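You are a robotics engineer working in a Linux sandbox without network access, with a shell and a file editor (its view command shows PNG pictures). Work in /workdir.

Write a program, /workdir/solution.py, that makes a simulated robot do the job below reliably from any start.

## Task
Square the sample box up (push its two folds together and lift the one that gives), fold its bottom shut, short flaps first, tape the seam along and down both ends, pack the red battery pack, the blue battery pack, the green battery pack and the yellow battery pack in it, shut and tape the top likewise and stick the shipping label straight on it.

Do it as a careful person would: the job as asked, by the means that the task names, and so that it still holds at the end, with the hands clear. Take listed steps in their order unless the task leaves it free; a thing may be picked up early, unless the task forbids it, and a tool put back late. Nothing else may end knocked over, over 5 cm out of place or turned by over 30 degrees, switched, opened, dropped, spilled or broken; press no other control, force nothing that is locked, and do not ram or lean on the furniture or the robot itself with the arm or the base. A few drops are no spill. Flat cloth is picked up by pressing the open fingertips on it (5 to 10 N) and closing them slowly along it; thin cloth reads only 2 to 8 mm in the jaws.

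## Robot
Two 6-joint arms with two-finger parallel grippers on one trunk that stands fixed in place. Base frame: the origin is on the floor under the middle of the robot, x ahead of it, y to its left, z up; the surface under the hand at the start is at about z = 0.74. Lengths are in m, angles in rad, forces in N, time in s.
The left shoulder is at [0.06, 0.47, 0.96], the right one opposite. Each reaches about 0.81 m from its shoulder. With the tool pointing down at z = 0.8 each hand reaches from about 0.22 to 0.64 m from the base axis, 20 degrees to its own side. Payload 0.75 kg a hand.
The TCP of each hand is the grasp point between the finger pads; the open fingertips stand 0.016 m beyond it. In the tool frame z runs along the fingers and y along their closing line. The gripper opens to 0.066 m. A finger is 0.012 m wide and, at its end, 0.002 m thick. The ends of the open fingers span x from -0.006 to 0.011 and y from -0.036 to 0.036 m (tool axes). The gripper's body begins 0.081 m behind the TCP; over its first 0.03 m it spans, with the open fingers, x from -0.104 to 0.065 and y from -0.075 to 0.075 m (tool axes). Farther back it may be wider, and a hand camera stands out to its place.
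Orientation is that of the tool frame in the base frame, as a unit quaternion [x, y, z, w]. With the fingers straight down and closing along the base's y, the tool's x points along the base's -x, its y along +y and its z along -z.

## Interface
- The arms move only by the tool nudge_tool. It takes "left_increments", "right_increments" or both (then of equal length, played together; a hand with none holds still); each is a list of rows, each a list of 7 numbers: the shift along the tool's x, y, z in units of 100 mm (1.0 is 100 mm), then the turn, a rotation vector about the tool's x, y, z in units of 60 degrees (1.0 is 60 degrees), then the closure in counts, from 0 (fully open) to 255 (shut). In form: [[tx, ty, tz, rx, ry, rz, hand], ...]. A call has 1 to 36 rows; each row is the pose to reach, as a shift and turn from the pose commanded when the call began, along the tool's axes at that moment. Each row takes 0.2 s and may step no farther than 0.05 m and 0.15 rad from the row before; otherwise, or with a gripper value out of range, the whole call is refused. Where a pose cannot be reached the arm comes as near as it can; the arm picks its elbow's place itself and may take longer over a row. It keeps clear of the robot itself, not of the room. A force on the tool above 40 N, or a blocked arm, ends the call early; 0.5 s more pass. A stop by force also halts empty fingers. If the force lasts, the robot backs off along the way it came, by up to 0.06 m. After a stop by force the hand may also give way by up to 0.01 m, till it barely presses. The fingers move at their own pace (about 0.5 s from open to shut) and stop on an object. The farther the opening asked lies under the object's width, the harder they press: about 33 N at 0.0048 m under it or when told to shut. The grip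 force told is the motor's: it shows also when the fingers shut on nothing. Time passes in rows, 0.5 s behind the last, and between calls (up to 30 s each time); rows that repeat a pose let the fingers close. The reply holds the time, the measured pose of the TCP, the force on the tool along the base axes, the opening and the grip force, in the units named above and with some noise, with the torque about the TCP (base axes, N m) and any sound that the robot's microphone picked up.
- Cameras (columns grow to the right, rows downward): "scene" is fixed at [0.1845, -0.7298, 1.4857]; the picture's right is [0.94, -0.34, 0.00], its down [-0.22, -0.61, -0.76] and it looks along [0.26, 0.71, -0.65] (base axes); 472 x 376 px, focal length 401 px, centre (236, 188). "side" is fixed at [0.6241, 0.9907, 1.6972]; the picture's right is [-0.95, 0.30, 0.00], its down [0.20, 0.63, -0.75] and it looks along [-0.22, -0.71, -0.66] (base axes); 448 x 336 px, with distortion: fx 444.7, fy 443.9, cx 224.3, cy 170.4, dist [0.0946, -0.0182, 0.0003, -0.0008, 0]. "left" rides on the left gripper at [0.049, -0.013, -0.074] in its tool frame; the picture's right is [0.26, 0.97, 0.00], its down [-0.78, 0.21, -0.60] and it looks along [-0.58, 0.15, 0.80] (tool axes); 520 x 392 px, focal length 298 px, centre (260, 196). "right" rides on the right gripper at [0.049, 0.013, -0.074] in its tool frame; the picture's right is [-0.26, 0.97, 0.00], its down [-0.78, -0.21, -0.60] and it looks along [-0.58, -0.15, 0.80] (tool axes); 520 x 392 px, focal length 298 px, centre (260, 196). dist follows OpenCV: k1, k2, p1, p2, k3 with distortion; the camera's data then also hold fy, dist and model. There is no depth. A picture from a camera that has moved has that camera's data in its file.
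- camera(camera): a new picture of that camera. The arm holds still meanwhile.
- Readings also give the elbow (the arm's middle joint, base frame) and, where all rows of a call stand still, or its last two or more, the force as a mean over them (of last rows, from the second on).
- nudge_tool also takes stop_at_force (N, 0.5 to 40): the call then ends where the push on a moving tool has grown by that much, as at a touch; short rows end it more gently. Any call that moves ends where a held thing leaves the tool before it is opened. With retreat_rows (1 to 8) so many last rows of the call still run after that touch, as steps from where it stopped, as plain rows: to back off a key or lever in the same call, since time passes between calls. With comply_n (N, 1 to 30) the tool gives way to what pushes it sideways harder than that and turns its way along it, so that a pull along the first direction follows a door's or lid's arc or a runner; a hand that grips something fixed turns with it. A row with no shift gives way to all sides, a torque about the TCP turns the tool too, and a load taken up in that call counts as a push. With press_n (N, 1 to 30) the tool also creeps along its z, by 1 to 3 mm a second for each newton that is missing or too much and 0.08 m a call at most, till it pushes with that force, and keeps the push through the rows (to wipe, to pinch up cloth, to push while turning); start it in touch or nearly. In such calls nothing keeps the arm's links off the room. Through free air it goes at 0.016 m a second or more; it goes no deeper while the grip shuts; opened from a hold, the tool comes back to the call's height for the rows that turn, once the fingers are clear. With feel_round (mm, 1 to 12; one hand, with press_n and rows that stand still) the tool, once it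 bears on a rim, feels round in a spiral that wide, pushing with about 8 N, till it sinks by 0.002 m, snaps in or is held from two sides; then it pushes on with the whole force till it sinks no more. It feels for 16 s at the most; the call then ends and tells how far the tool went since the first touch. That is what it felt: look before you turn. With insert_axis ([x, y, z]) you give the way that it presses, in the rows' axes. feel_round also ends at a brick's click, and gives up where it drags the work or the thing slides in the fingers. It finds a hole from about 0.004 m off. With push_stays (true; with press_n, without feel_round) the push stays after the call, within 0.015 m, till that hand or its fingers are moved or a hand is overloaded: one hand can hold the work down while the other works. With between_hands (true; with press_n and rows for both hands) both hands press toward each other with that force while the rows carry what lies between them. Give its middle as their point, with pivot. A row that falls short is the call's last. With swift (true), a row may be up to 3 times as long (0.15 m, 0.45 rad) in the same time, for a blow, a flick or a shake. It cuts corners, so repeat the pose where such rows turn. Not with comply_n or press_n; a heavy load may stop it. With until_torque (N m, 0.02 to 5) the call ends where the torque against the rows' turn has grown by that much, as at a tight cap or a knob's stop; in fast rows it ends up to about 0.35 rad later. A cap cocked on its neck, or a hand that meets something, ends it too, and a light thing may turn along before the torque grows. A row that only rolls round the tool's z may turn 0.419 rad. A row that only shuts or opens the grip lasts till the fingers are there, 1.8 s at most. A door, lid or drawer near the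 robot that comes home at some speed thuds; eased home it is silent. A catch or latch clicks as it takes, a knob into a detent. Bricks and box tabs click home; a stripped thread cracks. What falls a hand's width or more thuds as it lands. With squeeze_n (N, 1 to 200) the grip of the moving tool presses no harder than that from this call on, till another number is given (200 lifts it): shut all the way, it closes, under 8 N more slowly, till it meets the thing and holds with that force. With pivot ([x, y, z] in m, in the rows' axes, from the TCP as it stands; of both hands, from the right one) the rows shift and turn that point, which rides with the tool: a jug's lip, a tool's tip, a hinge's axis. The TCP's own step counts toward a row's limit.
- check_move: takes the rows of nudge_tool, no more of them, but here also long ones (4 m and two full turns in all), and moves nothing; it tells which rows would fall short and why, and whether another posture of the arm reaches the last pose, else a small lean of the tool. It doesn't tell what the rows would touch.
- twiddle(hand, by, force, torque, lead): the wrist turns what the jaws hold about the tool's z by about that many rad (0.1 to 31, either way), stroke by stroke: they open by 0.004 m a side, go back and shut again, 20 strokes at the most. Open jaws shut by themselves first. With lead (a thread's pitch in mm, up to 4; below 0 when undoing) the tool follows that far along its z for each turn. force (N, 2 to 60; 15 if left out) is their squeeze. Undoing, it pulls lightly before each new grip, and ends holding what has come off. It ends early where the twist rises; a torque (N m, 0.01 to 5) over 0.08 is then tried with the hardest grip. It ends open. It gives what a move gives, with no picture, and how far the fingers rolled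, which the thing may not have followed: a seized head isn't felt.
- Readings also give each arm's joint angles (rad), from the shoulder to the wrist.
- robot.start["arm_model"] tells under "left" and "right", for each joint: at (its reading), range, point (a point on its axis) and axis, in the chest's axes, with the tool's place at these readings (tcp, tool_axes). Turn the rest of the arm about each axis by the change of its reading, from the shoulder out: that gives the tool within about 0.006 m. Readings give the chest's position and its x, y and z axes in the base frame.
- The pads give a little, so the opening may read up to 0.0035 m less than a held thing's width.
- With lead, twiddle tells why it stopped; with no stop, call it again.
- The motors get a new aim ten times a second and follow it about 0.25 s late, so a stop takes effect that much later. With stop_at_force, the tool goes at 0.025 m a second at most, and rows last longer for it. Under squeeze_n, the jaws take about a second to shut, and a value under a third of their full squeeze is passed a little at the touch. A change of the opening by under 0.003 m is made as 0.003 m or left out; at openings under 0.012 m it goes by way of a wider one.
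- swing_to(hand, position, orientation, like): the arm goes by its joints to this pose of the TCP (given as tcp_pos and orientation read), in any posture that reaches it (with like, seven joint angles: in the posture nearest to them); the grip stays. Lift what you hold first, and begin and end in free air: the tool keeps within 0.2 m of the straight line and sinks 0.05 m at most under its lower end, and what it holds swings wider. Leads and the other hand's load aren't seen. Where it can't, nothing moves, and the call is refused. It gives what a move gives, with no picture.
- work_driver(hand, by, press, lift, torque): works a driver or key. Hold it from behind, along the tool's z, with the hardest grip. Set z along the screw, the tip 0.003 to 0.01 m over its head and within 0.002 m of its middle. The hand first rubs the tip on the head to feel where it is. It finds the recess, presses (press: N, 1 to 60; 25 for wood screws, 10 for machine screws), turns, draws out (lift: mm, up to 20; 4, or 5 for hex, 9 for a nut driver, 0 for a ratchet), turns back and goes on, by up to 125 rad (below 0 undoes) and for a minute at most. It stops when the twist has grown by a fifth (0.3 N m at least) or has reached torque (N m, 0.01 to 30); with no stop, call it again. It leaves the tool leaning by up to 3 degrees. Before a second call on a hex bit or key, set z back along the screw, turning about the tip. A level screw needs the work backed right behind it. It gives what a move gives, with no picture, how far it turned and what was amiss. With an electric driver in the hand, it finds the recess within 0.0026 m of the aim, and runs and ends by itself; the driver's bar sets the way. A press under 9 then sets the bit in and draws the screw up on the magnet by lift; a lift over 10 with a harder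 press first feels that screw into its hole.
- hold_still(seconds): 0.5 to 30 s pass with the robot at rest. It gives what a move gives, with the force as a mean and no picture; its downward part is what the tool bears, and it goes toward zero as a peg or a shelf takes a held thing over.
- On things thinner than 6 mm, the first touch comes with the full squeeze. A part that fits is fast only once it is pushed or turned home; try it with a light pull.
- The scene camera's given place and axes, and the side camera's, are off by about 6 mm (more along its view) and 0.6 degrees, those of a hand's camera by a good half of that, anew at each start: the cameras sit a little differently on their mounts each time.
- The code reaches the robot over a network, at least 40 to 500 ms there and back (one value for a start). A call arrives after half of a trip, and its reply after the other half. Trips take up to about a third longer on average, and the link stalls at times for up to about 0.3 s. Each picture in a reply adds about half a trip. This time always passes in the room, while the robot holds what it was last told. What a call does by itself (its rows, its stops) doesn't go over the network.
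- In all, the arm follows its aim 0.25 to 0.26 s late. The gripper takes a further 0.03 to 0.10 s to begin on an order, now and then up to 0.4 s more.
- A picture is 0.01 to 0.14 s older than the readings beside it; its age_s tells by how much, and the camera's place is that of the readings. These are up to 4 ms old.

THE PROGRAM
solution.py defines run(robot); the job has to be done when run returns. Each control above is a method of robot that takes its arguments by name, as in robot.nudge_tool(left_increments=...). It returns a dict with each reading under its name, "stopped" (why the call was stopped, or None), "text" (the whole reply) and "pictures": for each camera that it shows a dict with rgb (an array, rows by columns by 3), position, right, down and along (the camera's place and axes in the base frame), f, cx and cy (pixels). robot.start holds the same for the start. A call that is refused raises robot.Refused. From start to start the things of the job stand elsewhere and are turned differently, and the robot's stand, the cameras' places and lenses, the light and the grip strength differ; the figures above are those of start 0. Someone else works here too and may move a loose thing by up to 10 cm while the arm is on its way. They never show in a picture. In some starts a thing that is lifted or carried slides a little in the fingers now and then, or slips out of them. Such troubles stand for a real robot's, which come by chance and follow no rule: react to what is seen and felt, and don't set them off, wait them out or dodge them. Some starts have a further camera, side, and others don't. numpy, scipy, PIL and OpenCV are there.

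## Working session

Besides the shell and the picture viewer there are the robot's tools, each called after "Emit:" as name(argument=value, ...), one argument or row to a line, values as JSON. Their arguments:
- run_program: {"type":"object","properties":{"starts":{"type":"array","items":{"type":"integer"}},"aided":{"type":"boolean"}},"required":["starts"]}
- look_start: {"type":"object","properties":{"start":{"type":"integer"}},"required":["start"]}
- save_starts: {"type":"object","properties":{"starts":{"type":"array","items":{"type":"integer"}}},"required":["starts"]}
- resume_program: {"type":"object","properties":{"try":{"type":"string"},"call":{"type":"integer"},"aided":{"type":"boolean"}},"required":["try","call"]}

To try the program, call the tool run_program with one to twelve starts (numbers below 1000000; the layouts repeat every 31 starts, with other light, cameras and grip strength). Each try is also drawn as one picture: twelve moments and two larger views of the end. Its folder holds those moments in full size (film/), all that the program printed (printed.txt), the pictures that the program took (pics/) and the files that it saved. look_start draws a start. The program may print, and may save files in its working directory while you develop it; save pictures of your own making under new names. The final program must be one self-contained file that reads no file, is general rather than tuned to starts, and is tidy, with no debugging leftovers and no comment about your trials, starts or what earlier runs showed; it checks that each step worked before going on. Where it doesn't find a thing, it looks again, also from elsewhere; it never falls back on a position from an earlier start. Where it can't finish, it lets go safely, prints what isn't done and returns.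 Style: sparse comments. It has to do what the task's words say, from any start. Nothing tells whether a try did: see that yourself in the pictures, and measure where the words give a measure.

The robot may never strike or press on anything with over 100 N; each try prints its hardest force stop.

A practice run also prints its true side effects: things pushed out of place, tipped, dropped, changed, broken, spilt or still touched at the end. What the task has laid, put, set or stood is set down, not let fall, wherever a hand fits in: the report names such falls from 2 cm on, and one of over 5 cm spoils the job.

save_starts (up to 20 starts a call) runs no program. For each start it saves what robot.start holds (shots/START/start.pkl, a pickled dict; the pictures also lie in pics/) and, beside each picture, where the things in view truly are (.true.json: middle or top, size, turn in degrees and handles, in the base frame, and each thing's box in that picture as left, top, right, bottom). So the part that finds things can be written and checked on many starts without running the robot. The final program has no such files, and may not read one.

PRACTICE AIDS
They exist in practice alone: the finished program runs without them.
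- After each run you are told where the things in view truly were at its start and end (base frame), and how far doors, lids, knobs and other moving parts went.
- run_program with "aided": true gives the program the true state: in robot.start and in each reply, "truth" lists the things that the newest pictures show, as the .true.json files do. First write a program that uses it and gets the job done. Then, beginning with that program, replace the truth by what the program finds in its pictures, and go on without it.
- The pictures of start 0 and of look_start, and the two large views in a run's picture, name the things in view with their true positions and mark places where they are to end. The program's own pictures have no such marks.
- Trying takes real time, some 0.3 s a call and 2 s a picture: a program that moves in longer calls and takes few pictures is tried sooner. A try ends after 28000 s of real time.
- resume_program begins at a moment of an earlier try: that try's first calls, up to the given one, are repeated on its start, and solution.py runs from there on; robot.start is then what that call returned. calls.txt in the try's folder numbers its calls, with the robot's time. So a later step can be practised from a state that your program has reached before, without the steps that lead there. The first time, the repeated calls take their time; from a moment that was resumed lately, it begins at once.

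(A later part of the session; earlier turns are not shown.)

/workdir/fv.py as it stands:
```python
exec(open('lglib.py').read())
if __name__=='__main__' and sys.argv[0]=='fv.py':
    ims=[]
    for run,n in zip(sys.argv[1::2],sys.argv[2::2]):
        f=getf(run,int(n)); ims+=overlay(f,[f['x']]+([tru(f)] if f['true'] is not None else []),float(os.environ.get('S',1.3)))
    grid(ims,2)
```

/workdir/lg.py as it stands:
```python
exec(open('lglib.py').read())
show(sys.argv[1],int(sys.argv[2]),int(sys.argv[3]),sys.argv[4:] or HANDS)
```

Emit:
run_program(
  starts=[13,18,19,21,22,24,26,28,29,17],
  aided=true,
)

```text
start 13: the program ran to its end; ended at 2498 s after 1113 calls; force stops 0; side effects: none; picture: runs/053_start13/film.png
truly, at the start (base frame, m): sample box middle [0.396, -0.294, 0.742], turned -105.0 degrees; battery pack middle [0.336, -0.096, 0.75], turned 14.0 degrees; sample box inside top [0.357, -0.284, 0.818], turned -105.0 degrees; battery pack middle [0.308, 0.028, 0.75], turned 114.0 degrees; battery pack middle [0.484, -0.093, 0.75], turned -7.0 degrees; battery pack middle [0.474, 0.034, 0.75], turned -6.0 degrees; shipping label middle [0.601, -0.091, 0.815], turned -99.0 degrees; sample box back wall middle [0.357, -0.439, 0.751], turned to 178.0 degrees (shut 90.0, open 0.0); sample box back top flap middle [0.439, -0.46, 0.751], turned to 0.0 degrees (shut 90.0, open 0.0); sample box front top flap middle [0.477, -0.315, 0.742], turned to 0.0 degrees (shut 90.0, open 0.0); sample box left wall middle [0.404, -0.26, 0.748], turned to 2.0 degrees (shut 90.0, open 0.0); sample box right wall middle [0.348, -0.473, 0.744], turned to 2.0 degrees (shut 90.0, open 0.0); sample box left top flap middle [0.482, -0.28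, 0.748], turned to 0.0 degrees (shut 90.0, open 0.0); sample box right top flap middle [0.426, -0.493, 0.744], turned to -0.0 degrees (shut 90.0, open 0.0); sample box back bottom flap middle [0.276, -0.417, 0.751], turned to 0.0 degrees (shut 90.0, open 0.0); sample box front bottom flap middle [0.314, -0.273, 0.742], turned to 0.0 degrees (shut 90.0, open 0.0)
truly, at the end (base frame, m): sample box middle [0.387, -0.084, 0.787], turned -174.0 degrees; shipping label middle [0.601, -0.091, 0.815], turned -99.0 degrees; sample box front top flap middle [0.384, -0.046, 0.833], turned to 90.3 degrees (shut 90.0, open 0.0)
truly, parts that move: sample box back wall turns from 90 (shut) to 0 (open) degrees: 178 at the start, 45 to 178 on the way, 92.3 at the end; sample box back top flap turns from 90 (shut) to 0 (open) degrees: 0 at the start, -86.8 to 90.3 on the way, 90.3 at the end; sample box front top flap turns from 90 (shut) to 0 (open) degrees: 0 at the start, -83.7 to 90.3 on the way, 90.3 at the end; sample box left wall turns from 90 (shut) to 0 (open) degrees: 2 at the start, 2 to 135 on the way, 87.7 at the end; sample box right wall turns from 90 (shut) to 0 (open) degrees: 2 at the start, 2 to 135 on the way, 87.7 at the end; sample box left top flap turns from 90 (shut) to 0 (open) degrees: 0 at the start, 0 to 146.5 on the way, 90 at the end; sample box right top flap turns from 90 (shut) to 0 (open) degrees: -0 at the start, -0 to 152 on the way, 90.1 at the end; sample box back bottom flap turns from 90 (shut) to 0 (open) degrees: 0 at the start, 0 to 90.4 on the way, 90 at the end
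['== 20 tape the top [697] t=1536']
trouble: the tape does not hold the seam and both ends Trouble['tape:1990']
trouble: the tape does not hold the seam and both ends Trouble['tape:1990']
trouble: the tape does not hold the seam and both ends Trouble['tape:1990']
FAILED Trouble('four attempts have failed') [('attempt', 1202)]

start 18: the program ran to its end; ended at 2377 s after 1084 calls; force stops 0; side effects: none; picture: runs/053_start18/film.png
truly, at the start (base frame, m): sample box middle [0.393, -0.201, 0.742], turned -59.0 degrees; battery pack middle [0.338, 0.024, 0.75], turned -135.0 degrees; sample box inside top [0.359, -0.222, 0.818], turned -59.0 degrees; battery pack middle [0.311, 0.188, 0.75], turned 0.0 degrees; battery pack middle [0.607, -0.145, 0.75], turned -97.0 degrees; battery pack middle [0.476, 0.1, 0.75], turned -1.0 degrees; shipping label middle [0.598, 0.052, 0.815], turned -103.0 degrees; sample box left bottom flap middle [0.306, -0.212, 0.748], turned to 0.0 degrees (shut 90.0, open 0.0); sample box left wall middle [0.375, -0.171, 0.748], turned to 2.0 degrees (shut 90.0, open 0.0); sample box front bottom flap middle [0.321, -0.245, 0.742], turned to 0.0 degrees (shut 90.0, open 0.0); sample box left top flap middle [0.444, -0.13, 0.748], turned to 0.0 degrees (shut 90.0, open 0.0); sample box front top flap middle [0.465, -0.158, 0.742], turned to 0.0 degrees (shut 90.0, open 0.0); sample box back bottom flap middle [0.398, -0.373, 0.751], turned to 0.0 degrees (shut 90.0, open 0.0); sample box back wall middle [0.47, -0.33, 0.751], turned to 178.0 degrees (shut 90.0, open 0.0); sample box back top flap middle [0.542, -0.287, 0.751], turned to 0.0 degrees (shut 90.0, open 0.0); clipboard middle [0.5, 0.275,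 0.746], turned -88.0 degrees
truly, at the end (base frame, m): sample box middle [0.367, -0.103, 0.787], turned 180.0 degrees; shipping label middle [0.598, 0.052, 0.815], turned -103.0 degrees; red tape gun middle [0.487, -0.527, 0.769], turned 8.0 degrees; sample box front top flap middle [0.367, -0.065, 0.833], turned to 90.3 degrees (shut 90.0, open 0.0); clipboard middle [0.5, 0.275, 0.746], turned -88.0 degrees
truly, parts that move: sample box left bottom flap turns from 90 (shut) to 0 (open) degrees: 0 at the start, 0 to 153.4 on the way, 89.7 at the end; sample box left wall turns from 90 (shut) to 0 (open) degrees: 2 at the start, 2 to 133.6 on the way, 87.5 at the end; sample box front bottom flap turns from 90 (shut) to 0 (open) degrees: 0 at the start, -1 to 90.4 on the way, 90 at the end; sample box left top flap turns from 90 (shut) to 0 (open) degrees: 0 at the start, 0 to 153.7 on the way, 92.7 at the end; sample box front top flap turns from 90 (shut) to 0 (open) degrees: 0 at the start, -85.1 to 90.4 on the way, 90.3 at the end; sample box back bottom flap turns from 90 (shut) to 0 (open) degrees: 0 at the start, 0 to 90.4 on the way, 90 at the end; sample box back wall turns from 90 (shut) to 0 (open) degrees: 178 at the start, 46.4 to 178 on the way, 92.5 at the end; sample box back top flap turns from 90 (shut) to 0 (open) degrees: 0 at the start, -86.4 to 90.4 on the way, 90.3 at the end
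['== 22 stick the label on [905] t=2051']
trouble: the label is not where it was seen Trouble['stick_label:2111']
trouble: the label is not where it was seen Trouble['stick_label:2111']
trouble: the label is not where it was seen Trouble['stick_label:2111']
FAILED Trouble('four attempts have failed') [('attempt', 1202)]

start 19: the program ran to its end; ended at 1906 s after 804 calls; force stops 0; side effects: none; picture: runs/053_start19/film.png
truly, at the start (base frame, m): sample box middle [0.459, -0.135, 0.742], turned -88.0 degrees; battery pack middle [0.347, 0.04, 0.75], turned 0.0 degrees; sample box inside top [0.419, -0.137, 0.818], turned -88.0 degrees; battery pack middle [0.318, 0.154, 0.75], turned -126.0 degrees; battery pack middle [0.48, 0.08, 0.75], turned -1.0 degrees; battery pack middle [0.448, 0.156, 0.75], turned -9.0 degrees; shipping label middle [0.601, 0.139, 0.815], turned -74.0 degrees; sample box front bottom flap middle [0.375, -0.138, 0.742], turned to 0.0 degrees (shut 90.0, open 0.0); sample box left bottom flap middle [0.378, -0.103, 0.748], turned to 0.0 degrees (shut 90.0, open 0.0); sample box left wall middle [0.458, -0.1, 0.748], turned to 2.0 degrees (shut 90.0, open 0.0); sample box back bottom flap middle [0.38, -0.288, 0.751], turned to 0.0 degrees (shut 90.0, open 0.0); sample box back wall middle [0.464, -0.285, 0.751], turned to 178.0 degrees (shut 90.0, open 0.0); sample box right bottom flap middle [0.385, -0.323, 0.744], turned to -0.0 degrees (shut 90.0, open 0.0); sample box right wall middle [0.465, -0.321, 0.744], turned to 2.0 degrees (shut 90.0, open 0.0); sample box left top flap middle [0.538, -0.098, 0.748], turned to 0.0 degrees (shut 90.0, open 0.0); sample box front top flap middle [0.543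, -0.133, 0.742], turned to 0.0 degrees (shut 90.0, open 0.0)
truly, at the end (base frame, m): sample box middle [0.378, -0.086, 0.787], turned -179.0 degrees; shipping label middle [0.395, 0.018, 0.835], turned -88.0 degrees; red tape gun middle [0.447, -0.53, 0.769], turned -4.0 degrees; clipboard middle [0.5, 0.325, 0.746], turned -88.0 degrees; sample box front top flap middle [0.377, -0.048, 0.833], turned to 90.2 degrees (shut 90.0, open 0.0)
truly, parts that move: sample box front bottom flap turns from 90 (shut) to 0 (open) degrees: 0 at the start, 0 to 90.3 on the way, 90 at the end; sample box left bottom flap turns from 90 (shut) to 0 (open) degrees: 0 at the start, 0 to 153.3 on the way, 89.7 at the end; sample box left wall turns from 90 (shut) to 0 (open) degrees: 2 at the start, 2 to 135 on the way, 87.5 at the end; sample box back bottom flap turns from 90 (shut) to 0 (open) degrees: 0 at the start, 0 to 90.4 on the way, 90 at the end; sample box back wall turns from 90 (shut) to 0 (open) degrees: 178 at the start, 45 to 178 on the way, 92.5 at the end; sample box right bottom flap turns from 90 (shut) to 0 (open) degrees: -0 at the start, -0 to 153.8 on the way, 89.7 at the end; sample box right wall turns from 90 (shut) to 0 (open) degrees: 2 at the start, 2 to 135 on the way, 87.5 at the end; sample box left top flap turns from 90 (shut) to 0 (open) degrees: 0 at the start, 0 to 150.7 on the way, 90.1 at the end
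['== 22 stick the label on [752] t=1780']
DONE t=1906

start 21: the program ran to its end; ended at 1963 s after 979 calls; force stops 0; side effects: none; picture: runs/053_start21/film.png
truly, at the start (base frame, m): battery pack middle [0.324, 0.007, 0.75], turned -153.0 degrees; sample box inside top [0.389, -0.169, 0.818], turned -116.0 degrees; battery pack middle [0.33, 0.115, 0.75], turned 0.0 degrees; battery pack middle [0.611, -0.076, 0.75], turned 58.0 degrees; battery pack middle [0.469, 0.044, 0.75], turned -171.0 degrees; shipping label middle [0.617, 0.112, 0.815], turned -88.0 degrees; sample box left bottom flap middle [0.368, -0.119, 0.748], turned to 0.0 degrees (shut 90.0, open 0.0); sample box front bottom flap middle [0.349, -0.149, 0.742], turned to 0.0 degrees (shut 90.0, open 0.0); sample box left wall middle [0.44, -0.155, 0.748], turned to 2.0 degrees (shut 90.0, open 0.0); sample box back bottom flap middle [0.282, -0.284, 0.751], turned to 0.0 degrees (shut 90.0, open 0.0); sample box back wall middle [0.358, -0.321, 0.751], turned to 178.0 degrees (shut 90.0, open 0.0); sample box left top flap middle [0.511, -0.19, 0.748], turned to 0.0 degrees (shut 90.0, open 0.0); sample box front top flap middle [0.499, -0.224, 0.742], turned to 0.0 degrees (shut 90.0, open 0.0); sample box right bottom flap middle [0.27, -0.317, 0.744], turned to -0.0 degrees (shut 90.0, open 0.0); sample box right wall middle [0.342, -0.352, 0.744], turned to 2.0 degrees (shut 90.0, open 0.0); sample box back top flap middle [0.433, -0.358, 0.751], turned to 0.0 degrees (shut 90.0, open 0.0)
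truly, at the end (base frame, m): sample box middle [0.376, -0.098, 0.787], turned -179.0 degrees; shipping label middle [0.617, 0.112, 0.815], turned -88.0 degrees; red tape gun middle [0.519, -0.489, 0.769], turned 18.0 degrees; sample box front top flap middle [0.375, -0.059, 0.833], turned to 90.3 degrees (shut 90.0, open 0.0); clipboard middle [0.5, 0.275, 0.746], turned -88.0 degrees
truly, parts that move: sample box left bottom flap turns from 90 (shut) to 0 (open) degrees: 0 at the start, 0 to 153 on the way, 89.7 at the end; sample box front bottom flap turns from 90 (shut) to 0 (open) degrees: 0 at the start, -0.1 to 90.3 on the way, 90 at the end; sample box left wall turns from 90 (shut) to 0 (open) degrees: 2 at the start, 2 to 135 on the way, 87.4 at the end; sample box back bottom flap turns from 90 (shut) to 0 (open) degrees: 0 at the start, 0 to 90.3 on the way, 90 at the end; sample box back wall turns from 90 (shut) to 0 (open) degrees: 178 at the start, 45 to 178 on the way, 92.6 at the end; sample box left top flap turns from 90 (shut) to 0 (open) degrees: 0 at the start, 0 to 152.8 on the way, 92.2 at the end; sample box front top flap turns from 90 (shut) to 0 (open) degrees: 0 at the start, -85.7 to 90.4 on the way, 90.3 at the end; sample box right bottom flap turns from 90 (shut) to 0 (open) degrees: -0 at the start, -0 to 153.4 on the way, 89.7 at the end
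['== 22 stick the label on [800] t=1668']
trouble: the label is not where it was seen Trouble['stick_label:2111']
trouble: the label is not where it was seen Trouble['stick_label:2111']
trouble: the label is not where it was seen Trouble['stick_label:2111']
FAILED Trouble('four attempts have failed') [('attempt', 1202)]

start 22: the program ran to its end; ended at 1746 s after 819 calls; force stops 0; side effects: none; picture: runs/053_start22/film.png
truly, at the start (base frame, m): sample box middle [0.455, -0.115, 0.742], turned -90.0 degrees; battery pack middle [0.345, 0.037, 0.75], turned 5.0 degrees; sample box inside top [0.415, -0.115, 0.818], turned -90.0 degrees; battery pack middle [0.38, 0.17, 0.75], turned -3.0 degrees; battery pack middle [0.486, 0.078, 0.75], turned -18.0 degrees; battery pack middle [0.525, 0.175, 0.75], turned 4.0 degrees; shipping label middle [0.66, 0.12, 0.815], turned -90.0 degrees; sample box left bottom flap middle [0.375, -0.08, 0.748], turned to 0.0 degrees (shut 90.0, open 0.0); sample box front bottom flap middle [0.371, -0.115, 0.742], turned to 0.0 degrees (shut 90.0, open 0.0); sample box back bottom flap middle [0.371, -0.265, 0.751], turned to 0.0 degrees (shut 90.0, open 0.0); sample box left wall middle [0.455, -0.08, 0.748], turned to 2.0 degrees (shut 90.0, open 0.0); clipboard middle [0.55, 0.325, 0.746], turned -88.0 degrees; sample box right bottom flap middle [0.375, -0.3, 0.744], turned to -0.0 degrees (shut 90.0, open 0.0); sample box back wall middle [0.455, -0.265, 0.751], turned to 178.0 degrees (shut 90.0, open 0.0); sample box left top flap middle [0.535, -0.08, 0.748], turned to 0.0 degrees (shut 90.0, open 0.0); sample box right wall middle [0.455, -0.3, 0.744], turned to 2.0 degrees (shut 90.0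, open 0.0)
truly, at the end (base frame, m): sample box middle [0.379, -0.088, 0.787], turned -176.0 degrees; shipping label middle [0.391, 0.021, 0.835], turned -85.0 degrees; red tape gun middle [0.511, -0.498, 0.769], turned 5.0 degrees; sample box front top flap middle [0.376, -0.05, 0.833], turned to 90.2 degrees (shut 90.0, open 0.0)
truly, parts that move: sample box left bottom flap turns from 90 (shut) to 0 (open) degrees: 0 at the start, 0 to 153.5 on the way, 89.7 at the end; sample box front bottom flap turns from 90 (shut) to 0 (open) degrees: 0 at the start, -0.2 to 90.3 on the way, 90 at the end; sample box back bottom flap turns from 90 (shut) to 0 (open) degrees: 0 at the start, 0 to 90.3 on the way, 90 at the end; sample box left wall turns from 90 (shut) to 0 (open) degrees: 2 at the start, 2 to 135 on the way, 87.5 at the end; sample box right bottom flap turns from 90 (shut) to 0 (open) degrees: -0 at the start, -0 to 153.7 on the way, 89.7 at the end; sample box back wall turns from 90 (shut) to 0 (open) degrees: 178 at the start, 45 to 178 on the way, 92.5 at the end; sample box left top flap turns from 90 (shut) to 0 (open) degrees: 0 at the start, 0 to 146.7 on the way, 90 at the end; sample box right wall turns from 90 (shut) to 0 (open) degrees: 2 at the start, 2 to 135 on the way, 87.5 at the end
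['== 22 stick the label on [767] t=1628']
DONE t=1746

start 24: the program ran to its end; ended at 1932 s after 861 calls; force stops 0; side effects: none; picture: runs/053_start24/film.png
truly, at the start (base frame, m): sample box middle [0.427, -0.09, 0.742], turned -67.0 degrees; battery pack middle [0.304, 0.099, 0.75], turned 2.0 degrees; sample box inside top [0.391, -0.106, 0.818], turned -67.0 degrees; battery pack middle [0.343, 0.187, 0.75], turned -8.0 degrees; battery pack middle [0.472, 0.143, 0.75], turned -3.0 degrees; battery pack middle [0.493, 0.233, 0.75], turned -15.0 degrees; shipping label middle [0.615, 0.181, 0.815], turned -85.0 degrees; sample box left bottom flap middle [0.34, -0.089, 0.748], turned to 0.0 degrees (shut 90.0, open 0.0); sample box front bottom flap middle [0.35, -0.123, 0.742], turned to 0.0 degrees (shut 90.0, open 0.0); sample box left wall middle [0.414, -0.058, 0.748], turned to 2.0 degrees (shut 90.0, open 0.0); clipboard middle [0.5, 0.375, 0.746], turned -88.0 degrees; label feeder middle [0.641, 0.183, 0.777], turned -85.0 degrees; sample box left top flap middle [0.487, -0.027, 0.748], turned to 0.0 degrees (shut 90.0, open 0.0); sample box front top flap middle [0.505, -0.057, 0.742], turned to 0.0 degrees (shut 90.0, open 0.0); sample box back bottom flap middle [0.409, -0.261, 0.751], turned to 0.0 degrees (shut 90.0, open 0.0); sample box back wall middle [0.486, -0.228, 0.751], turned to 178.0 degrees (shut 90.0, open 0.0)
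truly, at the end (base frame, m): sample box middle [0.375, -0.092, 0.787], turned -178.0 degrees; battery pack middle [0.37, -0.014, 0.754], turned 92.0 degrees; sample box inside top [0.373, -0.016, 0.748], turned -178.0 degrees; battery pack middle [0.396, 0.151, 0.75], turned 0.0 degrees; battery pack middle [0.312, 0.283, 0.75], turned 0.0 degrees; battery pack middle [0.493, 0.233, 0.75], turned -15.0 degrees; shipping label middle [0.615, 0.181, 0.815], turned -85.0 degrees; sample box front top flap middle [0.376, -0.118, 0.861], turned to -42.6 degrees (shut 90.0, open 0.0); sample box back top flap middle [0.363, 0.086, 0.862], turned to -40.6 degrees (shut 90.0, open 0.0); red tape gun middle [0.469, -0.483, 0.769], turned 8.0 degrees; clipboard middle [0.5, 0.375, 0.746], turned -88.0 degrees; spare tape roll middle [0.36, -0.635, 0.764], turned 90.0 degrees; sample box right top flap middle [0.258, -0.019, 0.867], turned to 0.3 degrees (shut 90.0, open 0.0)
truly, parts that move: sample box left bottom flap turns from 90 (shut) to 0 (open) degrees: 0 at the start, 0 to 153.2 on the way, 89.9 at the end; sample box front bottom flap turns from 90 (shut) to 0 (open) degrees: 0 at the start, 0 to 90.3 on the way, 90.2 at the end; sample box left wall turns from 90 (shut) to 0 (open) degrees: 2 at the start, 2 to 132.8 on the way, 87.5 at the end; sample box left top flap turns from 90 (shut) to 0 (open) degrees: 0 at the start, 0 to 0 on the way, 0 at the end; sample box front top flap turns from 90 (shut) to 0 (open) degrees: 0 at the start, -85.2 to 1.7 on the way, -42.6 at the end; sample box back bottom flap turns from 90 (shut) to 0 (open) degrees: 0 at the start, 0 to 90.3 on the way, 90 at the end; sample box back wall turns from 90 (shut) to 0 (open)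 degrees: 178 at the start, 47.2 to 178 on the way, 92.5 at the end; sample box back top flap turns from 90 (shut) to 0 (open) degrees: 0 at the start, -82.2 to 3.1 on the way, -40.6 at the end
['== 15 pack the blue battery pack [514] t=1159']
trouble: the blue pack cannot be packed Trouble['pack:1452']
trouble: the blue pack cannot be packed Trouble['pack:1452']
trouble: the blue pack cannot be packed Trouble['pack:1452']
FAILED Trouble('four attempts have failed') [('attempt', 1202)]

start 26: the program ran to its end; ended at 2012 s after 836 calls; force stops 0; side effects: none; picture: runs/053_start26/film.png
truly, at the start (base frame, m): sample box middle [0.397, -0.19, 0.742], turned -103.0 degrees; battery pack middle [0.598, -0.078, 0.75], turned -54.0 degrees; sample box inside top [0.358, -0.181, 0.818], turned -103.0 degrees; battery pack middle [0.341, 0.122, 0.75], turned 17.0 degrees; battery pack middle [0.391, 0.002, 0.75], turned -160.0 degrees; battery pack middle [0.475, 0.091, 0.75], turned -1.0 degrees; shipping label middle [0.595, 0.091, 0.815], turned -88.0 degrees; sample box left wall middle [0.405, -0.156, 0.748], turned to 2.0 degrees (shut 90.0, open 0.0); sample box left bottom flap middle [0.327, -0.138, 0.748], turned to 0.0 degrees (shut 90.0, open 0.0); sample box front bottom flap middle [0.315, -0.171, 0.742], turned to 0.0 degrees (shut 90.0, open 0.0); sample box back wall middle [0.362, -0.336, 0.751], turned to 178.0 degrees (shut 90.0, open 0.0); sample box back bottom flap middle [0.281, -0.317, 0.751], turned to 0.0 degrees (shut 90.0, open 0.0); sample box left top flap middle [0.483, -0.175, 0.748], turned to 0.0 degrees (shut 90.0, open 0.0); sample box front top flap middle [0.479, -0.21, 0.742], turned to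 0.0 degrees (shut 90.0, open 0.0); sample box back top flap middle [0.444, -0.356, 0.751], turned to 0.0 degrees (shut 90.0, open 0.0); sample box right wall middle [0.354, -0.371, 0.744], turned to 2.0 degrees (shut 90.0, open 0.0)
truly, at the end (base frame, m): sample box middle [0.375, -0.086, 0.787], turned -179.0 degrees; shipping label middle [0.389, 0.012, 0.835], turned -90.0 degrees; red tape gun middle [0.457, -0.574, 0.769], turned 11.0 degrees; clipboard middle [0.5, 0.275, 0.746], turned -88.0 degrees; sample box front top flap middle [0.374, -0.048, 0.833], turned to 90.2 degrees (shut 90.0, open 0.0)
truly, parts that move: sample box left wall turns from 90 (shut) to 0 (open) degrees: 2 at the start, 2 to 135 on the way, 87.4 at the end; sample box left bottom flap turns from 90 (shut) to 0 (open) degrees: 0 at the start, 0 to 153.3 on the way, 89.7 at the end; sample box front bottom flap turns from 90 (shut) to 0 (open) degrees: 0 at the start, -1.1 to 90.4 on the way, 90 at the end; sample box back wall turns from 90 (shut) to 0 (open) degrees: 178 at the start, 45 to 178 on the way, 92.6 at the end; sample box back bottom flap turns from 90 (shut) to 0 (open) degrees: 0 at the start, 0 to 90.4 on the way, 90 at the end; sample box left top flap turns from 90 (shut) to 0 (open) degrees: 0 at the start, 0 to 150.7 on the way, 90 at the end; sample box front top flap turns from 90 (shut) to 0 (open) degrees: 0 at the start, -86.3 to 90.3 on the way, 90.2 at the end; sample box back top flap turns from 90 (shut) to 0 (open) degrees: 0 at the start, -85.9 to 90.4 on the way, 90.3 at the end
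['== 22 stick the label on [784] t=1882']
DONE t=2012

start 28: the program ran to its end; ended at 1622 s after 799 calls; force stops 0; side effects: none; picture: runs/053_start28/film.png
truly, at the start (base frame, m): sample box middle [0.537, -0.166, 0.742], turned -84.0 degrees; battery pack middle [0.374, 0.011, 0.75], turned 162.0 degrees; sample box inside top [0.498, -0.17, 0.818], turned -84.0 degrees; battery pack middle [0.343, 0.245, 0.75], turned -102.0 degrees; battery pack middle [0.511, 0.04, 0.75], turned -27.0 degrees; battery pack middle [0.458, 0.169, 0.75], turned 20.0 degrees; shipping label middle [0.676, 0.158, 0.815], turned -93.0 degrees; sample box left bottom flap middle [0.454, -0.14, 0.748], turned to 0.0 degrees (shut 90.0, open 0.0); sample box front bottom flap middle [0.454, -0.175, 0.742], turned to 0.0 degrees (shut 90.0, open 0.0); sample box left wall middle [0.533, -0.131, 0.748], turned to 2.0 degrees (shut 90.0, open 0.0); sample box back bottom flap middle [0.469, -0.324, 0.751], turned to 0.0 degrees (shut 90.0, open 0.0); sample box right bottom flap middle [0.476, -0.359, 0.744], turned to -0.0 degrees (shut 90.0, open 0.0); sample box back wall middle [0.552, -0.316, 0.751], turned to 178.0 degrees (shut 90.0, open 0.0); sample box left top flap middle [0.613, -0.123, 0.748], turned to 0.0 degrees (shut 90.0, open 0.0); sample box front top flap middle [0.62, -0.158, 0.742], turned to 0.0 degrees (shut 90.0, open 0.0); sample box back top flap middle [0.635, -0.307, 0.751], turned to 0.0 degrees (shut 90.0, open 0.0)
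truly, at the end (base frame, m): sample box middle [0.367, -0.104, 0.787], turned 179.0 degrees; shipping label middle [0.39, 0.003, 0.835], turned -91.0 degrees; sample box front top flap middle [0.367, -0.066, 0.833], turned to 90.2 degrees (shut 90.0, open 0.0)
truly, parts that move: sample box left bottom flap turns from 90 (shut) to 0 (open) degrees: 0 at the start, 0 to 150.3 on the way, 89.7 at the end; sample box front bottom flap turns from 90 (shut) to 0 (open) degrees: 0 at the start, -1.3 to 90.3 on the way, 90 at the end; sample box left wall turns from 90 (shut) to 0 (open) degrees: 2 at the start, 2 to 135 on the way, 87.8 at the end; sample box back bottom flap turns from 90 (shut) to 0 (open) degrees: 0 at the start, 0 to 90.3 on the way, 90 at the end; sample box right bottom flap turns from 90 (shut) to 0 (open) degrees: -0 at the start, -0 to 153.5 on the way, 89.7 at the end; sample box back wall turns from 90 (shut) to 0 (open) degrees: 178 at the start, 45 to 178 on the way, 92.2 at the end; sample box left top flap turns from 90 (shut) to 0 (open) degrees: 0 at the start, 0 to 152.9 on the way, 90.5 at the end; sample box front top flap turns from 90 (shut) to 0 (open) degrees: 0 at the start, -81.6 to 90.4 on the way, 90.2 at the end
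['== 22 stick the label on [749] t=1512']
DONE t=1622

start 29: the program ran to its end; ended at 491 s after 244 calls; force stops 0; side effects: none; picture: runs/053_start29/film.png
truly, at the start (base frame, m): sample box middle [0.405, -0.115, 0.742], turned -90.0 degrees; battery pack middle [0.394, 0.072, 0.75], turned 158.0 degrees; sample box inside top [0.365, -0.115, 0.818], turned -90.0 degrees; battery pack middle [0.33, 0.17, 0.75], turned -3.0 degrees; battery pack middle [0.595, -0.026, 0.75], turned 79.0 degrees; battery pack middle [0.475, 0.175, 0.75], turned 4.0 degrees; shipping label middle [0.61, 0.12, 0.815], turned -90.0 degrees; sample box left bottom flap middle [0.325, -0.08, 0.748], turned to 0.0 degrees (shut 90.0, open 0.0); sample box front bottom flap middle [0.321, -0.115, 0.742], turned to 0.0 degrees (shut 90.0, open 0.0); sample box left wall middle [0.405, -0.08, 0.748], turned to 2.0 degrees (shut 90.0, open 0.0); sample box back bottom flap middle [0.321, -0.265, 0.751], turned to 0.0 degrees (shut 90.0, open 0.0); sample box back wall middle [0.405, -0.265, 0.751], turned to 178.0 degrees (shut 90.0, open 0.0); sample box right bottom flap middle [0.325, -0.3, 0.744], turned to -0.0 degrees (shut 90.0, open 0.0); sample box left top flap middle [0.485, -0.08, 0.748], turned to 0.0 degrees (shut 90.0, open 0.0); sample box front top flap middle [0.489, -0.115, 0.742], turned to 0.0 degrees (shut 90.0, open 0.0); sample box right wall middle [0.405, -0.3, 0.744], turned to 2.0 degrees (shut 90.0, open 0.0)
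truly, at the end (base frame, m): sample box middle [0.37, -0.086, 0.742], turned -92.0 degrees; battery pack middle [0.273, 0.197, 0.75], turned 90.0 degrees; sample box inside top [0.33, -0.085, 0.818], turned -92.0 degrees; battery pack middle [0.298, 0.355, 0.75], turned -1.0 degrees; battery pack middle [0.595, -0.026, 0.75], turned 79.0 degrees; battery pack middle [0.333, 0.265, 0.75], turned 90.0 degrees; shipping label middle [0.61, 0.12, 0.815], turned -90.0 degrees; sample box right bottom flap middle [0.283, -0.268, 0.744], turned to -0.0 degrees (shut 90.0, open 0.0); sample box right wall middle [0.363, -0.271, 0.744], turned to 2.0 degrees (shut 90.0, open 0.0); sample box back bottom flap middle [0.28, -0.233, 0.751], turned to 0.0 degrees (shut 90.0, open 0.0); sample box back wall middle [0.364, -0.236, 0.751], turned to 178.0 degrees (shut 90.0, open 0.0); red tape gun middle [0.444, -0.496, 0.769], turned 10.0 degrees; sample box right top flap middle [0.443, -0.274, 0.744], turned to -0.0 degrees (shut 90.0, open 0.0); sample box back top flap middle [0.448, -0.239, 0.751], turned to 0.0 degrees (shut 90.0, open 0.0); clipboard middle [0.5, 0.325, 0.746], turned -88.0 degrees
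truly, parts that move: sample box left bottom flap turns from 90 (shut) to 0 (open) degrees: 0 at the start, 0 to 0 on the way, 0 at the end; sample box front bottom flap turns from 90 (shut) to 0 (open) degrees: 0 at the start, 0 to 0 on the way, 0 at the end; sample box left wall turns from 90 (shut) to 0 (open) degrees: 2 at the start, 2 to 2 on the way, 2 at the end; sample box back bottom flap turns from 90 (shut) to 0 (open) degrees: 0 at the start, 0 to 0 on the way, 0 at the end; sample box back wall turns from 90 (shut) to 0 (open) degrees: 178 at the start, 178 to 178 on the way, 178 at the end; sample box right bottom flap turns from 90 (shut) to 0 (open) degrees: -0 at the start, -0 to -0 on the way, -0 at the end; sample box left top flap turns from 90 (shut) to 0 (open) degrees: 0 at the start, 0 to 0 on the way, 0 at the end; sample box front top flap turns from 90 (shut) to 0 (open) degrees: 0 at the start, 0 to 0.1 on the way, 0.1 at the end
['== 3 fetch the far packs [185] t=362']
trouble: the green is out of reach Trouble['tidy:1419', 'set_aside:1407', 'drag:1475']
trouble: the green is out of reach Trouble['tidy:1419', 'set_aside:1407', 'drag:1475']
trouble: the green is out of reach Trouble['tidy:1419', 'set_aside:1407', 'drag:1475']
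FAILED Trouble('four attempts have failed') [('attempt', 1202)]

start 17: the program ran to its end; ended at 1898 s after 978 calls; force stops 1, the hardest at 50 N; side effects: none; picture: runs/053_start17/film.png
truly, at the start (base frame, m): sample box middle [0.409, -0.066, 0.742], turned -87.0 degrees; battery pack middle [0.412, 0.116, 0.75], turned -28.0 degrees; sample box inside top [0.37, -0.068, 0.818], turned -87.0 degrees; battery pack middle [0.297, 0.239, 0.75], turned -73.0 degrees; battery pack middle [0.619, -0.056, 0.75], turned 66.0 degrees; battery pack middle [0.525, 0.123, 0.75], turned 87.0 degrees; shipping label middle [0.634, 0.095, 0.815], turned -88.0 degrees; sample box back bottom flap middle [0.333, -0.22, 0.751], turned to 0.0 degrees (shut 90.0, open 0.0); sample box front bottom flap middle [0.325, -0.07, 0.742], turned to 0.0 degrees (shut 90.0, open 0.0); sample box left bottom flap middle [0.328, -0.035, 0.748], turned to 0.0 degrees (shut 90.0, open 0.0); sample box back wall middle [0.416, -0.216, 0.751], turned to 178.0 degrees (shut 90.0, open 0.0); sample box right bottom flap middle [0.338, -0.255, 0.744], turned to -0.0 degrees (shut 90.0, open 0.0); sample box left wall middle [0.407, -0.031, 0.748], turned to 2.0 degrees (shut 90.0, open 0.0); clipboard middle [0.5, 0.325, 0.746], turned -88.0 degrees; sample box right wall middle [0.418, -0.251, 0.744], turned to 2.0 degrees (shut 90.0, open 0.0); sample box left top flap middle [0.487, -0.027, 0.748], turned to 0.0 degrees (shut 90.0, open 0.0)
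truly, at the end (base frame, m): sample box middle [0.376, -0.1, 0.787], turned 177.0 degrees; shipping label middle [0.634, 0.095, 0.815], turned -88.0 degrees; clipboard middle [0.5, 0.325, 0.746], turned -88.0 degrees; sample box front top flap middle [0.378, -0.062, 0.833], turned to 90.3 degrees (shut 90.0, open 0.0); red tape gun middle [0.526, -0.475, 0.769], turned 5.0 degrees
truly, parts that move: sample box back bottom flap turns from 90 (shut) to 0 (open) degrees: 0 at the start, 0 to 90.3 on the way, 90 at the end; sample box front bottom flap turns from 90 (shut) to 0 (open) degrees: 0 at the start, -1.2 to 90.3 on the way, 90 at the end; sample box left bottom flap turns from 90 (shut) to 0 (open) degrees: 0 at the start, 0 to 151 on the way, 89.7 at the end; sample box back wall turns from 90 (shut) to 0 (open) degrees: 178 at the start, 45 to 178 on the way, 92.4 at the end; sample box right bottom flap turns from 90 (shut) to 0 (open) degrees: -0 at the start, -0 to 153.8 on the way, 89.7 at the end; sample box left wall turns from 90 (shut) to 0 (open) degrees: 2 at the start, 2 to 135 on the way, 87.6 at the end; sample box right wall turns from 90 (shut) to 0 (open) degrees: 2 at the start, 2 to 135 on the way, 87.6 at the end; sample box left top flap turns from 90 (shut) to 0 (open) degrees: 0 at the start, 0 to 150.7 on the way, 90 at the end
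['== 22 stick the label on [833] t=1668']
trouble: the label is not where it was seen Trouble['stick_label:2111']
trouble: the label is not where it was seen Trouble['stick_label:2111']
trouble: the label is not where it was seen Trouble['stick_label:2111']
FAILED Trouble('four attempts have failed') [('attempt', 1202)]
```

```bash
cd /workdir; for s in 13 18 19 21 22 24 26 28 29 17; do echo "#### $s"; awk '/^== /{s=$2" "$3" "$4" "$5} /trouble|heard|stopped|False|looks=[23]/{print s": "$0}' runs/053_start$s/out.txt | cut -c1-190 | uniq | head -14; done
```

```text
#### 13
5 stand the box:   [261] near box False share 0.20 moved -2.2 -2.2 -0.6 -0.3
9 tape the bottom:    [419] ['tape:1987', 'lay_strip:2057'] heard: snap
11 turn the box:   [470] near box False share 0.19 moved 0.6 -0.1 -0.8 -0.0
20 tape the top:    [764] ['tape:1987', 'lay_strip:2056'] heard: snap, rip
20 tape the top:    [765] ['tape:1987', 'lay_strip:2057'] heard: snap
20 tape the top: trouble: the tape does not hold the seam and both ends Trouble['tape:1990']
20 tape the top:    [871] ['tape:1987', 'lay_strip:2056'] heard: snap, rip
20 tape the top:    [872] ['tape:1987', 'lay_strip:2057'] heard: snap
20 tape the top: trouble: the tape does not hold the seam and both ends Trouble['tape:1990']
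20 tape the top:    [977] ['tape:1987', 'lay_strip:2057'] heard: snap
20 tape the top: trouble: the tape does not hold the seam and both ends Trouble['tape:1990']
20 tape the top:    [1083] ['tape:1987', 'lay_strip:2056'] heard: snap, rip
20 tape the top:    [1084] ['tape:1987', 'lay_strip:2057'] heard: snap
20 tape the top: trouble: the tape does not hold the seam and both ends Trouble['tape:1990']
#### 18
2 bring the box: trouble: the flat box does not come to its place Trouble['bring_box:1556']
5 stand the box:   [360] near box False share 0.11 moved 3.5 -4.7 -2.0 0.1
9 tape the bottom:    [518] ['tape:1987', 'lay_strip:2057'] heard: snap
11 turn the box:   [569] near box False share 0.14 moved -0.8 -0.5 0.0 -0.0
20 tape the top:    [876] ['tape:1987', 'lay_strip:2057'] heard: snap
22 stick the label:   [916] near label False share 0.70 moved -4.6 2.4 -0.2 -0.0
22 stick the label:   [928] near label False share 0.83 moved -6.8 5.9 -0.3 -0.3
22 stick the label:   [940] near label False share 0.91 moved -7.2 6.7 -0.0 -0.4
22 stick the label: trouble: the label is not where it was seen Trouble['stick_label:2111']
22 stick the label:   [962] near label False share 0.68 moved 1.9 6.6 -0.4 -0.2
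22 stick the label:   [974] near label False share 0.89 moved -6.9 7.2 -0.4 -0.4
22 stick the label:   [986] near label False share 0.75 moved 2.3 5.9 -0.4 -0.2
22 stick the label: trouble: the label is not where it was seen Trouble['stick_label:2111']
22 stick the label:   [1008] near label False share 0.76 moved 1.9 6.4 -0.4 -0.2
#### 19
9 tape the bottom:    [386] ['tape:1987', 'lay_strip:2057'] heard: snap
20 tape the top:    [723] ['tape:1987', 'lay_strip:2057'] heard: snap
#### 21
9 tape the bottom:    [393] ['tape:1987', 'lay_strip:2057'] heard: snap
18 fold the short:   [632] near box False share 0.39 moved 0.9 -5.1 -0.2 0.2
18 fold the short:   [634] near box False share 0.75 moved 0.1 -5.3 -0.7 -0.1
18 fold the short: trouble: the box has been moved Trouble['fold_short_flaps:1772', 'bend_short_flaps:1799', 'both:1570', 'confirm_box:1580']
20 tape the top:    [771] ['tape:1987', 'lay_strip:2057'] heard: snap
22 stick the label:   [811] near label False share 0.85 moved -5.4 0.4 -0.0 -0.4
22 stick the label:   [823] near label False share 0.71 moved -6.1 0.5 -0.1 -0.3
22 stick the label:   [835] near label False share 0.58 moved -6.8 0.3 -0.0 -0.4
22 stick the label: trouble: the label is not where it was seen Trouble['stick_label:2111']
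22 stick the label:   [857] near label False share 0.67 moved -7.1 -0.4 -0.0 -0.4
22 stick the label:   [869] near label False share 0.60 moved -6.6 0.6 0.1 -0.4
22 stick the label:   [881] near label False share 0.44 moved -6.5 1.5 -1.3 -0.6
22 stick the label: trouble: the label is not where it was seen Trouble['stick_label:2111']
22 stick the label:   [903] near label False share 0.70 moved -6.7 -0.4 -0.0 -0.4
#### 22
9 tape the bottom:    [398] ['tape:1987', 'lay_strip:2057'] heard: snap
11 turn the box:   [449] near box False share 0.16 moved -0.7 1.8 -1.5 -0.0
20 tape the top:    [738] ['tape:1987', 'lay_strip:2057'] heard: snap
#### 24
1 clear the place:    [117] ['tidy:1419', 'set_aside:1399'] stopped in row 1 (left hand): the held thing left the tool; the commanded pose is now the measured one
1 clear the place: trouble: stopped in row 1 (left hand): the held thing left the tool; the commanded pose is now the measured one Trouble['set_down:1352', 'follow:348', 'play:316', 'call:33
1 clear the place:    [164] ['tidy:1419', 'set_aside:1399'] stopped in row 3 (left hand): the held thing left the tool; the commanded pose is now the measured one
1 clear the place: trouble: stopped in row 3 (left hand): the held thing left the tool; the commanded pose is now the measured one Trouble['set_down:1352', 'follow:348', 'play:316', 'call:33
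9 tape the bottom:    [395] ['tape:1987', 'lay_strip:2057'] heard: snap
15 pack the blue:   [534] near blue False share 0.21 moved -0.4 -0.0 -0.4 0.0
15 pack the blue: trouble: the blue pack cannot be packed Trouble['pack:1452']
#### 26
9 tape the bottom:    [387] ['tape:1987', 'lay_strip:2057'] heard: snap
11 turn the box:   [439] near box False share 0.16 moved -0.1 -0.5 -0.2 -0.0
#### 28
5 stand the box:   [227] near box False share 0.38 moved -2.1 -6.7 -2.5 0.1
9 tape the bottom:    [381] ['tape:1987', 'lay_strip:2057'] heard: snap
20 tape the top:    [720] ['tape:1987', 'lay_strip:2057'] heard: snap
#### 29
3 fetch the far: trouble: the green is out of reach Trouble['tidy:1419', 'set_aside:1407', 'drag:1475']
#### 17
9 tape the bottom:    [314] ['tape:1987', 'lay_strip:2017'] stopped in row 13 (right hand): the held thing left the tool; the commanded pose is now the measured one
9 tape the bottom: trouble: stopped in row 13 (right hand): the held thing left the tool; the commanded pose is now the measured one Trouble['tape:1987', 'lay_strip:2017', 'take_gun:1931', '
9 tape the bottom:   [366] near box False share 0.57 moved 5.3 -0.1 0.5 0.0
9 tape the bottom:    [407] ['tape:1987', 'lay_strip:2057'] heard: snap
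11 turn the box:   [458] near box False share 0.15 moved 0.1 0.1 -0.2 0.0
14 pack the red:   [513] near red False share 0.00 moved 0.1 -0.2 0.0 0.0
20 tape the top:    [804] ['tape:1987', 'lay_strip:2057'] heard: snap
22 stick the label:    [841] ['stick_label:2108', 'approach:1329'] stopped in row 1 (left hand): the force on the tool passed its limit at 50 N (the readings are from after the stop); the co
22 stick the label: trouble: stopped in row 1 (left hand): the force on the tool passed its limit at 50 N (the readings are from after the stop); the commanded pose is now the measured one T
22 stick the label:   [863] near label False share 0.66 moved -8.3 -0.6 0.3 -0.4
22 stick the label:   [872] near label False share 0.50 moved -9.2 -0.5 0.2 -0.3
22 stick the label:   [884] near label False share 0.48 moved -10.3 -0.7 0.2 -0.3
22 stick the label: trouble: the label is not where it was seen Trouble['stick_label:2111']
22 stick the label:   [904] near label False share 0.50 moved -10.0 -0.8 0.2 -0.3
```

```bash
cd /workdir; for s in 17 18 21 19 22 26 28; do echo "## $s"; sed -n '/== 22/,$p' runs/053_start$s/out.txt | head -7 | cut -c1-150; done; python3 lg.py 053_start17 833 843 left | cut -c1-220; python3 lg.py 053_start21 800 812 left| cut -c1-220; python3 lg.py 053_start18 905 917 | cut -c1-220; S=1 python3 fv.py 053_start17 863 053_start21 811 053_start18 916 053_start18 962
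```

```text
## 17
== 22 stick the label on [833] t=1668
  [836] label k=0 looks=1 share 1.00 at 628.9 100.8 2.7 2.0 | err -2.0 0.3 0.3 1.8
   [841] ['stick_label:2108', 'approach:1329'] stopped in row 1 (left hand): the force on the tool passed its limit at 50 N (the readings are from aft
trouble: stopped in row 1 (left hand): the force on the tool passed its limit at 50 N (the readings are from after the stop); the commanded pose is no
  [852] box k=0 looks=1 share 0.55 at 374.8 -19.4 -2.4 -1.1 -2.4 90.0 90.0 90.0 90.0 | err 0.3 -0.0 -0.2 -1.1 -0.1 -0.2 -0.3 0.0 -0.0
  [855] label k=0 looks=1 share 0.99 at 628.5 101.3 2.7 3.5 | err -2.4 0.8 0.3 3.3
  [863] near label False share 0.66 moved -8.3 -0.6 0.3 -0.4
## 18
== 22 stick the label on [905] t=2051
  [908] label k=0 looks=1 share 1.00 at 602.7 49.7 -13.1 1.0 | err -0.7 0.1 0.1 0.7
  [916] near label False share 0.70 moved -4.6 2.4 -0.2 -0.0
  [920] label k=0 looks=1 share 1.00 at 602.0 49.8 -13.1 2.4 | err -1.5 0.2 0.1 2.2
  [928] near label False share 0.83 moved -6.8 5.9 -0.3 -0.3
  [932] label k=0 looks=1 share 1.00 at 601.4 50.3 -13.1 3.3 | err -2.0 0.6 0.1 3.1
  [940] near label False share 0.91 moved -7.2 6.7 -0.0 -0.4
## 21
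== 22 stick the label on [800] t=1668
  [803] label k=0 looks=1 share 1.00 at 614.3 107.3 1.4 1.8 | err -1.6 -0.0 -0.4 1.6
  [811] near label False share 0.85 moved -5.4 0.4 -0.0 -0.4
  [815] label k=0 looks=1 share 1.00 at 613.9 107.4 1.4 2.5 | err -1.9 0.1 -0.3 2.3
  [823] near label False share 0.71 moved -6.1 0.5 -0.1 -0.3
  [827] label k=0 looks=1 share 1.00 at 613.8 107.6 1.4 2.6 | err -2.1 0.3 -0.3 2.4
  [835] near label False share 0.58 moved -6.8 0.3 -0.0 -0.4
## 19
== 22 stick the label on [752] t=1780
  [755] label k=0 looks=1 share 1.00 at 597.2 134.3 15.5 1.4 | err -1.0 -0.2 -0.2 1.1
  [763] near label True share 0.92 moved -1.7 -0.4 0.1 -0.2
  [799] label k=0 looks=1 share 1.00 at 391.0 14.5 1.2 1.4 | err -0.6 -0.1 -0.5 0.3
DONE t=1906
## 22
== 22 stick the label on [767] t=1628
  [770] label k=0 looks=1 share 1.00 at 661.0 114.0 -0.6 1.1 | err -1.1 0.7 -0.2 0.8
  [778] near label True share 0.83 moved -2.2 0.4 0.1 -0.2
  [814] label k=0 looks=1 share 1.00 at 391.8 17.2 4.4 1.3 | err -0.6 0.9 -0.2 0.1
DONE t=1746
## 26
== 22 stick the label on [784] t=1882
  [787] label k=0 looks=1 share 1.00 at 593.6 92.4 2.5 1.5 | err -0.5 0.2 0.4 1.3
  [795] near label True share 0.91 moved -3.8 1.8 0.2 -0.1
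  [831] label k=0 looks=1 share 1.00 at 387.8 12.4 0.0 1.2 | err -0.6 -0.3 -0.1 0.4
DONE t=2012
## 28
== 22 stick the label on [749] t=1512
  [752] label k=0 looks=1 share 1.00 at 673.7 158.6 -2.6 0.8 | err -1.5 -0.1 0.4 0.6
  [760] near label True share 0.90 moved -3.3 0.6 0.0 -0.3
  [794] label k=0 looks=1 share 0.98 at 389.2 3.8 -1.0 1.2 | err -0.3 0.5 -0.1 0.1
DONE t=1622
834 stick_label:2104,find:2236 | l at [557 137 934] miss [3 1 9] rot [-1 -1 0] push [0 0 0] F [-6 4 -1] w 65.4  
835 stick_label:2104,find:2236 | l at [557 137 934] miss [3 0 9] rot [-1 -1 0] push [0 0 0] F [-5 3 -1] w 65.4  
838 stick_label:2108,approach:1327 | l at [540 91 885] miss [0 -6 9] rot [-1 -1 0] push [0 0 0] F [2 -3 -2] w 65.4  
839 stick_label:2108,approach:1328 | l at [563 81 866] miss [4 -16 39] rot [-3 -3 -1] push [0 0 0] F [-9 8 21] w 65.4  
840 stick_label:2108,approach:1329 | l at [563 82 865] miss [5 -16 38] rot [-3 -3 -1] push [0 0 0] F [-7 5 33] w 65.4  
841 stick_label:2108,approach:1329 | l at [563 82 866] miss [5 -16 39] rot [-3 -3 0] push [0 0 0] F [-3 2 4] w 65.4 stopped in row 1 (left hand): the force on the tool passed its limit at 50 N (the readings are from afte
842 recover:1209,lift:1221 | l at [522 81 968] miss [1 -1 11] rot [-1 -1 0] push [0 0 0] F [2 -3 -1] w 65.4  
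801 stick_label:2104,find:2236 | l at [532 126 932] miss [2 -1 10] rot [-1 -1 1] push [0 0 0] F [-4 2 -1] w 65.5  
802 stick_label:2104,find:2236 | l at [533 125 933] miss [2 -1 10] rot [-1 -1 0] push [0 0 0] F [-4 3 -2] w 65.5  
805 stick_label:2108,approach:1327 | l at [527 102 886] miss [2 -3 10] rot [-1 0 0] push [0 0 0] F [2 -4 -2] w 65.5  
806 stick_label:2108,approach:1328 | l at [546 101 838] miss [3 -5 11] rot [-1 -1 0] push [0 0 0] F [-2 2 1] w 65.5  
807 stick_label:2108,approach:1329 | l at [547 101 834] miss [3 -5 7] rot [-1 -1 0] push [0 0 0] F [0 0 0] w 65.5  
808 stick_label:2108,approach:1329 | l at [545 104 828] miss [1 -2 1] rot [-1 0 0] push [0 0 0] F [0 0 1] w 65.5  
809 stick_label:2108,approach:1329 | l at [543 107 824] miss [-1 1 -3] rot [0 0 0] push [0 0 0] F [0 0 0] w 65.5  
810 stick_label:2108,approach:1330 | l at [543 109 825] miss [-1 3 -2] rot [0 0 0] push [0 0 0] F [0 1 1] w 65.5  
812 stick_label:2108,approach:1332 | l at [522 112 872] miss [-3 6 -4] rot [1 0 0] push [0 0 0] F [2 -2 -2] w 65.5  
906 stick_label:2104,find:2236 | l at [525 91 935] miss [3 -1 9] rot [-1 -1 1] push [0 0 0] F [-5 5 -1] w 66.0  
907 stick_label:2104,find:2236 | l at [525 91 935] miss [3 -1 9] rot [-1 0 0] push [0 0 0] F [-5 4 -2] w 66.0  
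909 stick_label:2108,approach:1326 | r at [311 -377 1103] miss [-1 0 5] rot [1 -1 0] push [0 0 0] F [1 1 2] w 66.0  
910 stick_label:2108,approach:1327 | l at [520 65 885] miss [4 -5 11] rot [-1 0 0] push [0 0 0] F [1 -3 -2] w 66.0  
911 stick_label:2108,approach:1328 | l at [535 61 837] miss [1 -5 11] rot [-1 0 0] push [0 0 0] F [-2 4 2] w 66.0  
912 stick_label:2108,approach:1329 | l at [535 62 830] miss [1 -3 4] rot [0 0 0] push [0 0 0] F [-2 1 1] w 66.0  
913 stick_label:2108,approach:1329 | l at [535 63 829] miss [1 -3 3] rot [0 0 0] push [0 0 0] F [-1 1 0] w 66.0  
914 stick_label:2108,approach:1329 | l at [535 64 827] miss [1 -2 1] rot [0 0 0] push [0 0 0] F [1 -1 0] w 66.0  
915 stick_label:2108,approach:1330 | l at [535 65 827] miss [1 -1 1] rot [0 0 0] push [0 0 0] F [0 -1 0] w 66.0  
917 stick_label:2108,approach:1332 | l at [517 73 872] miss [0 3 -3] rot [0 0 0] push [0 0 0] F [1 -2 -2] w 66.0  
```

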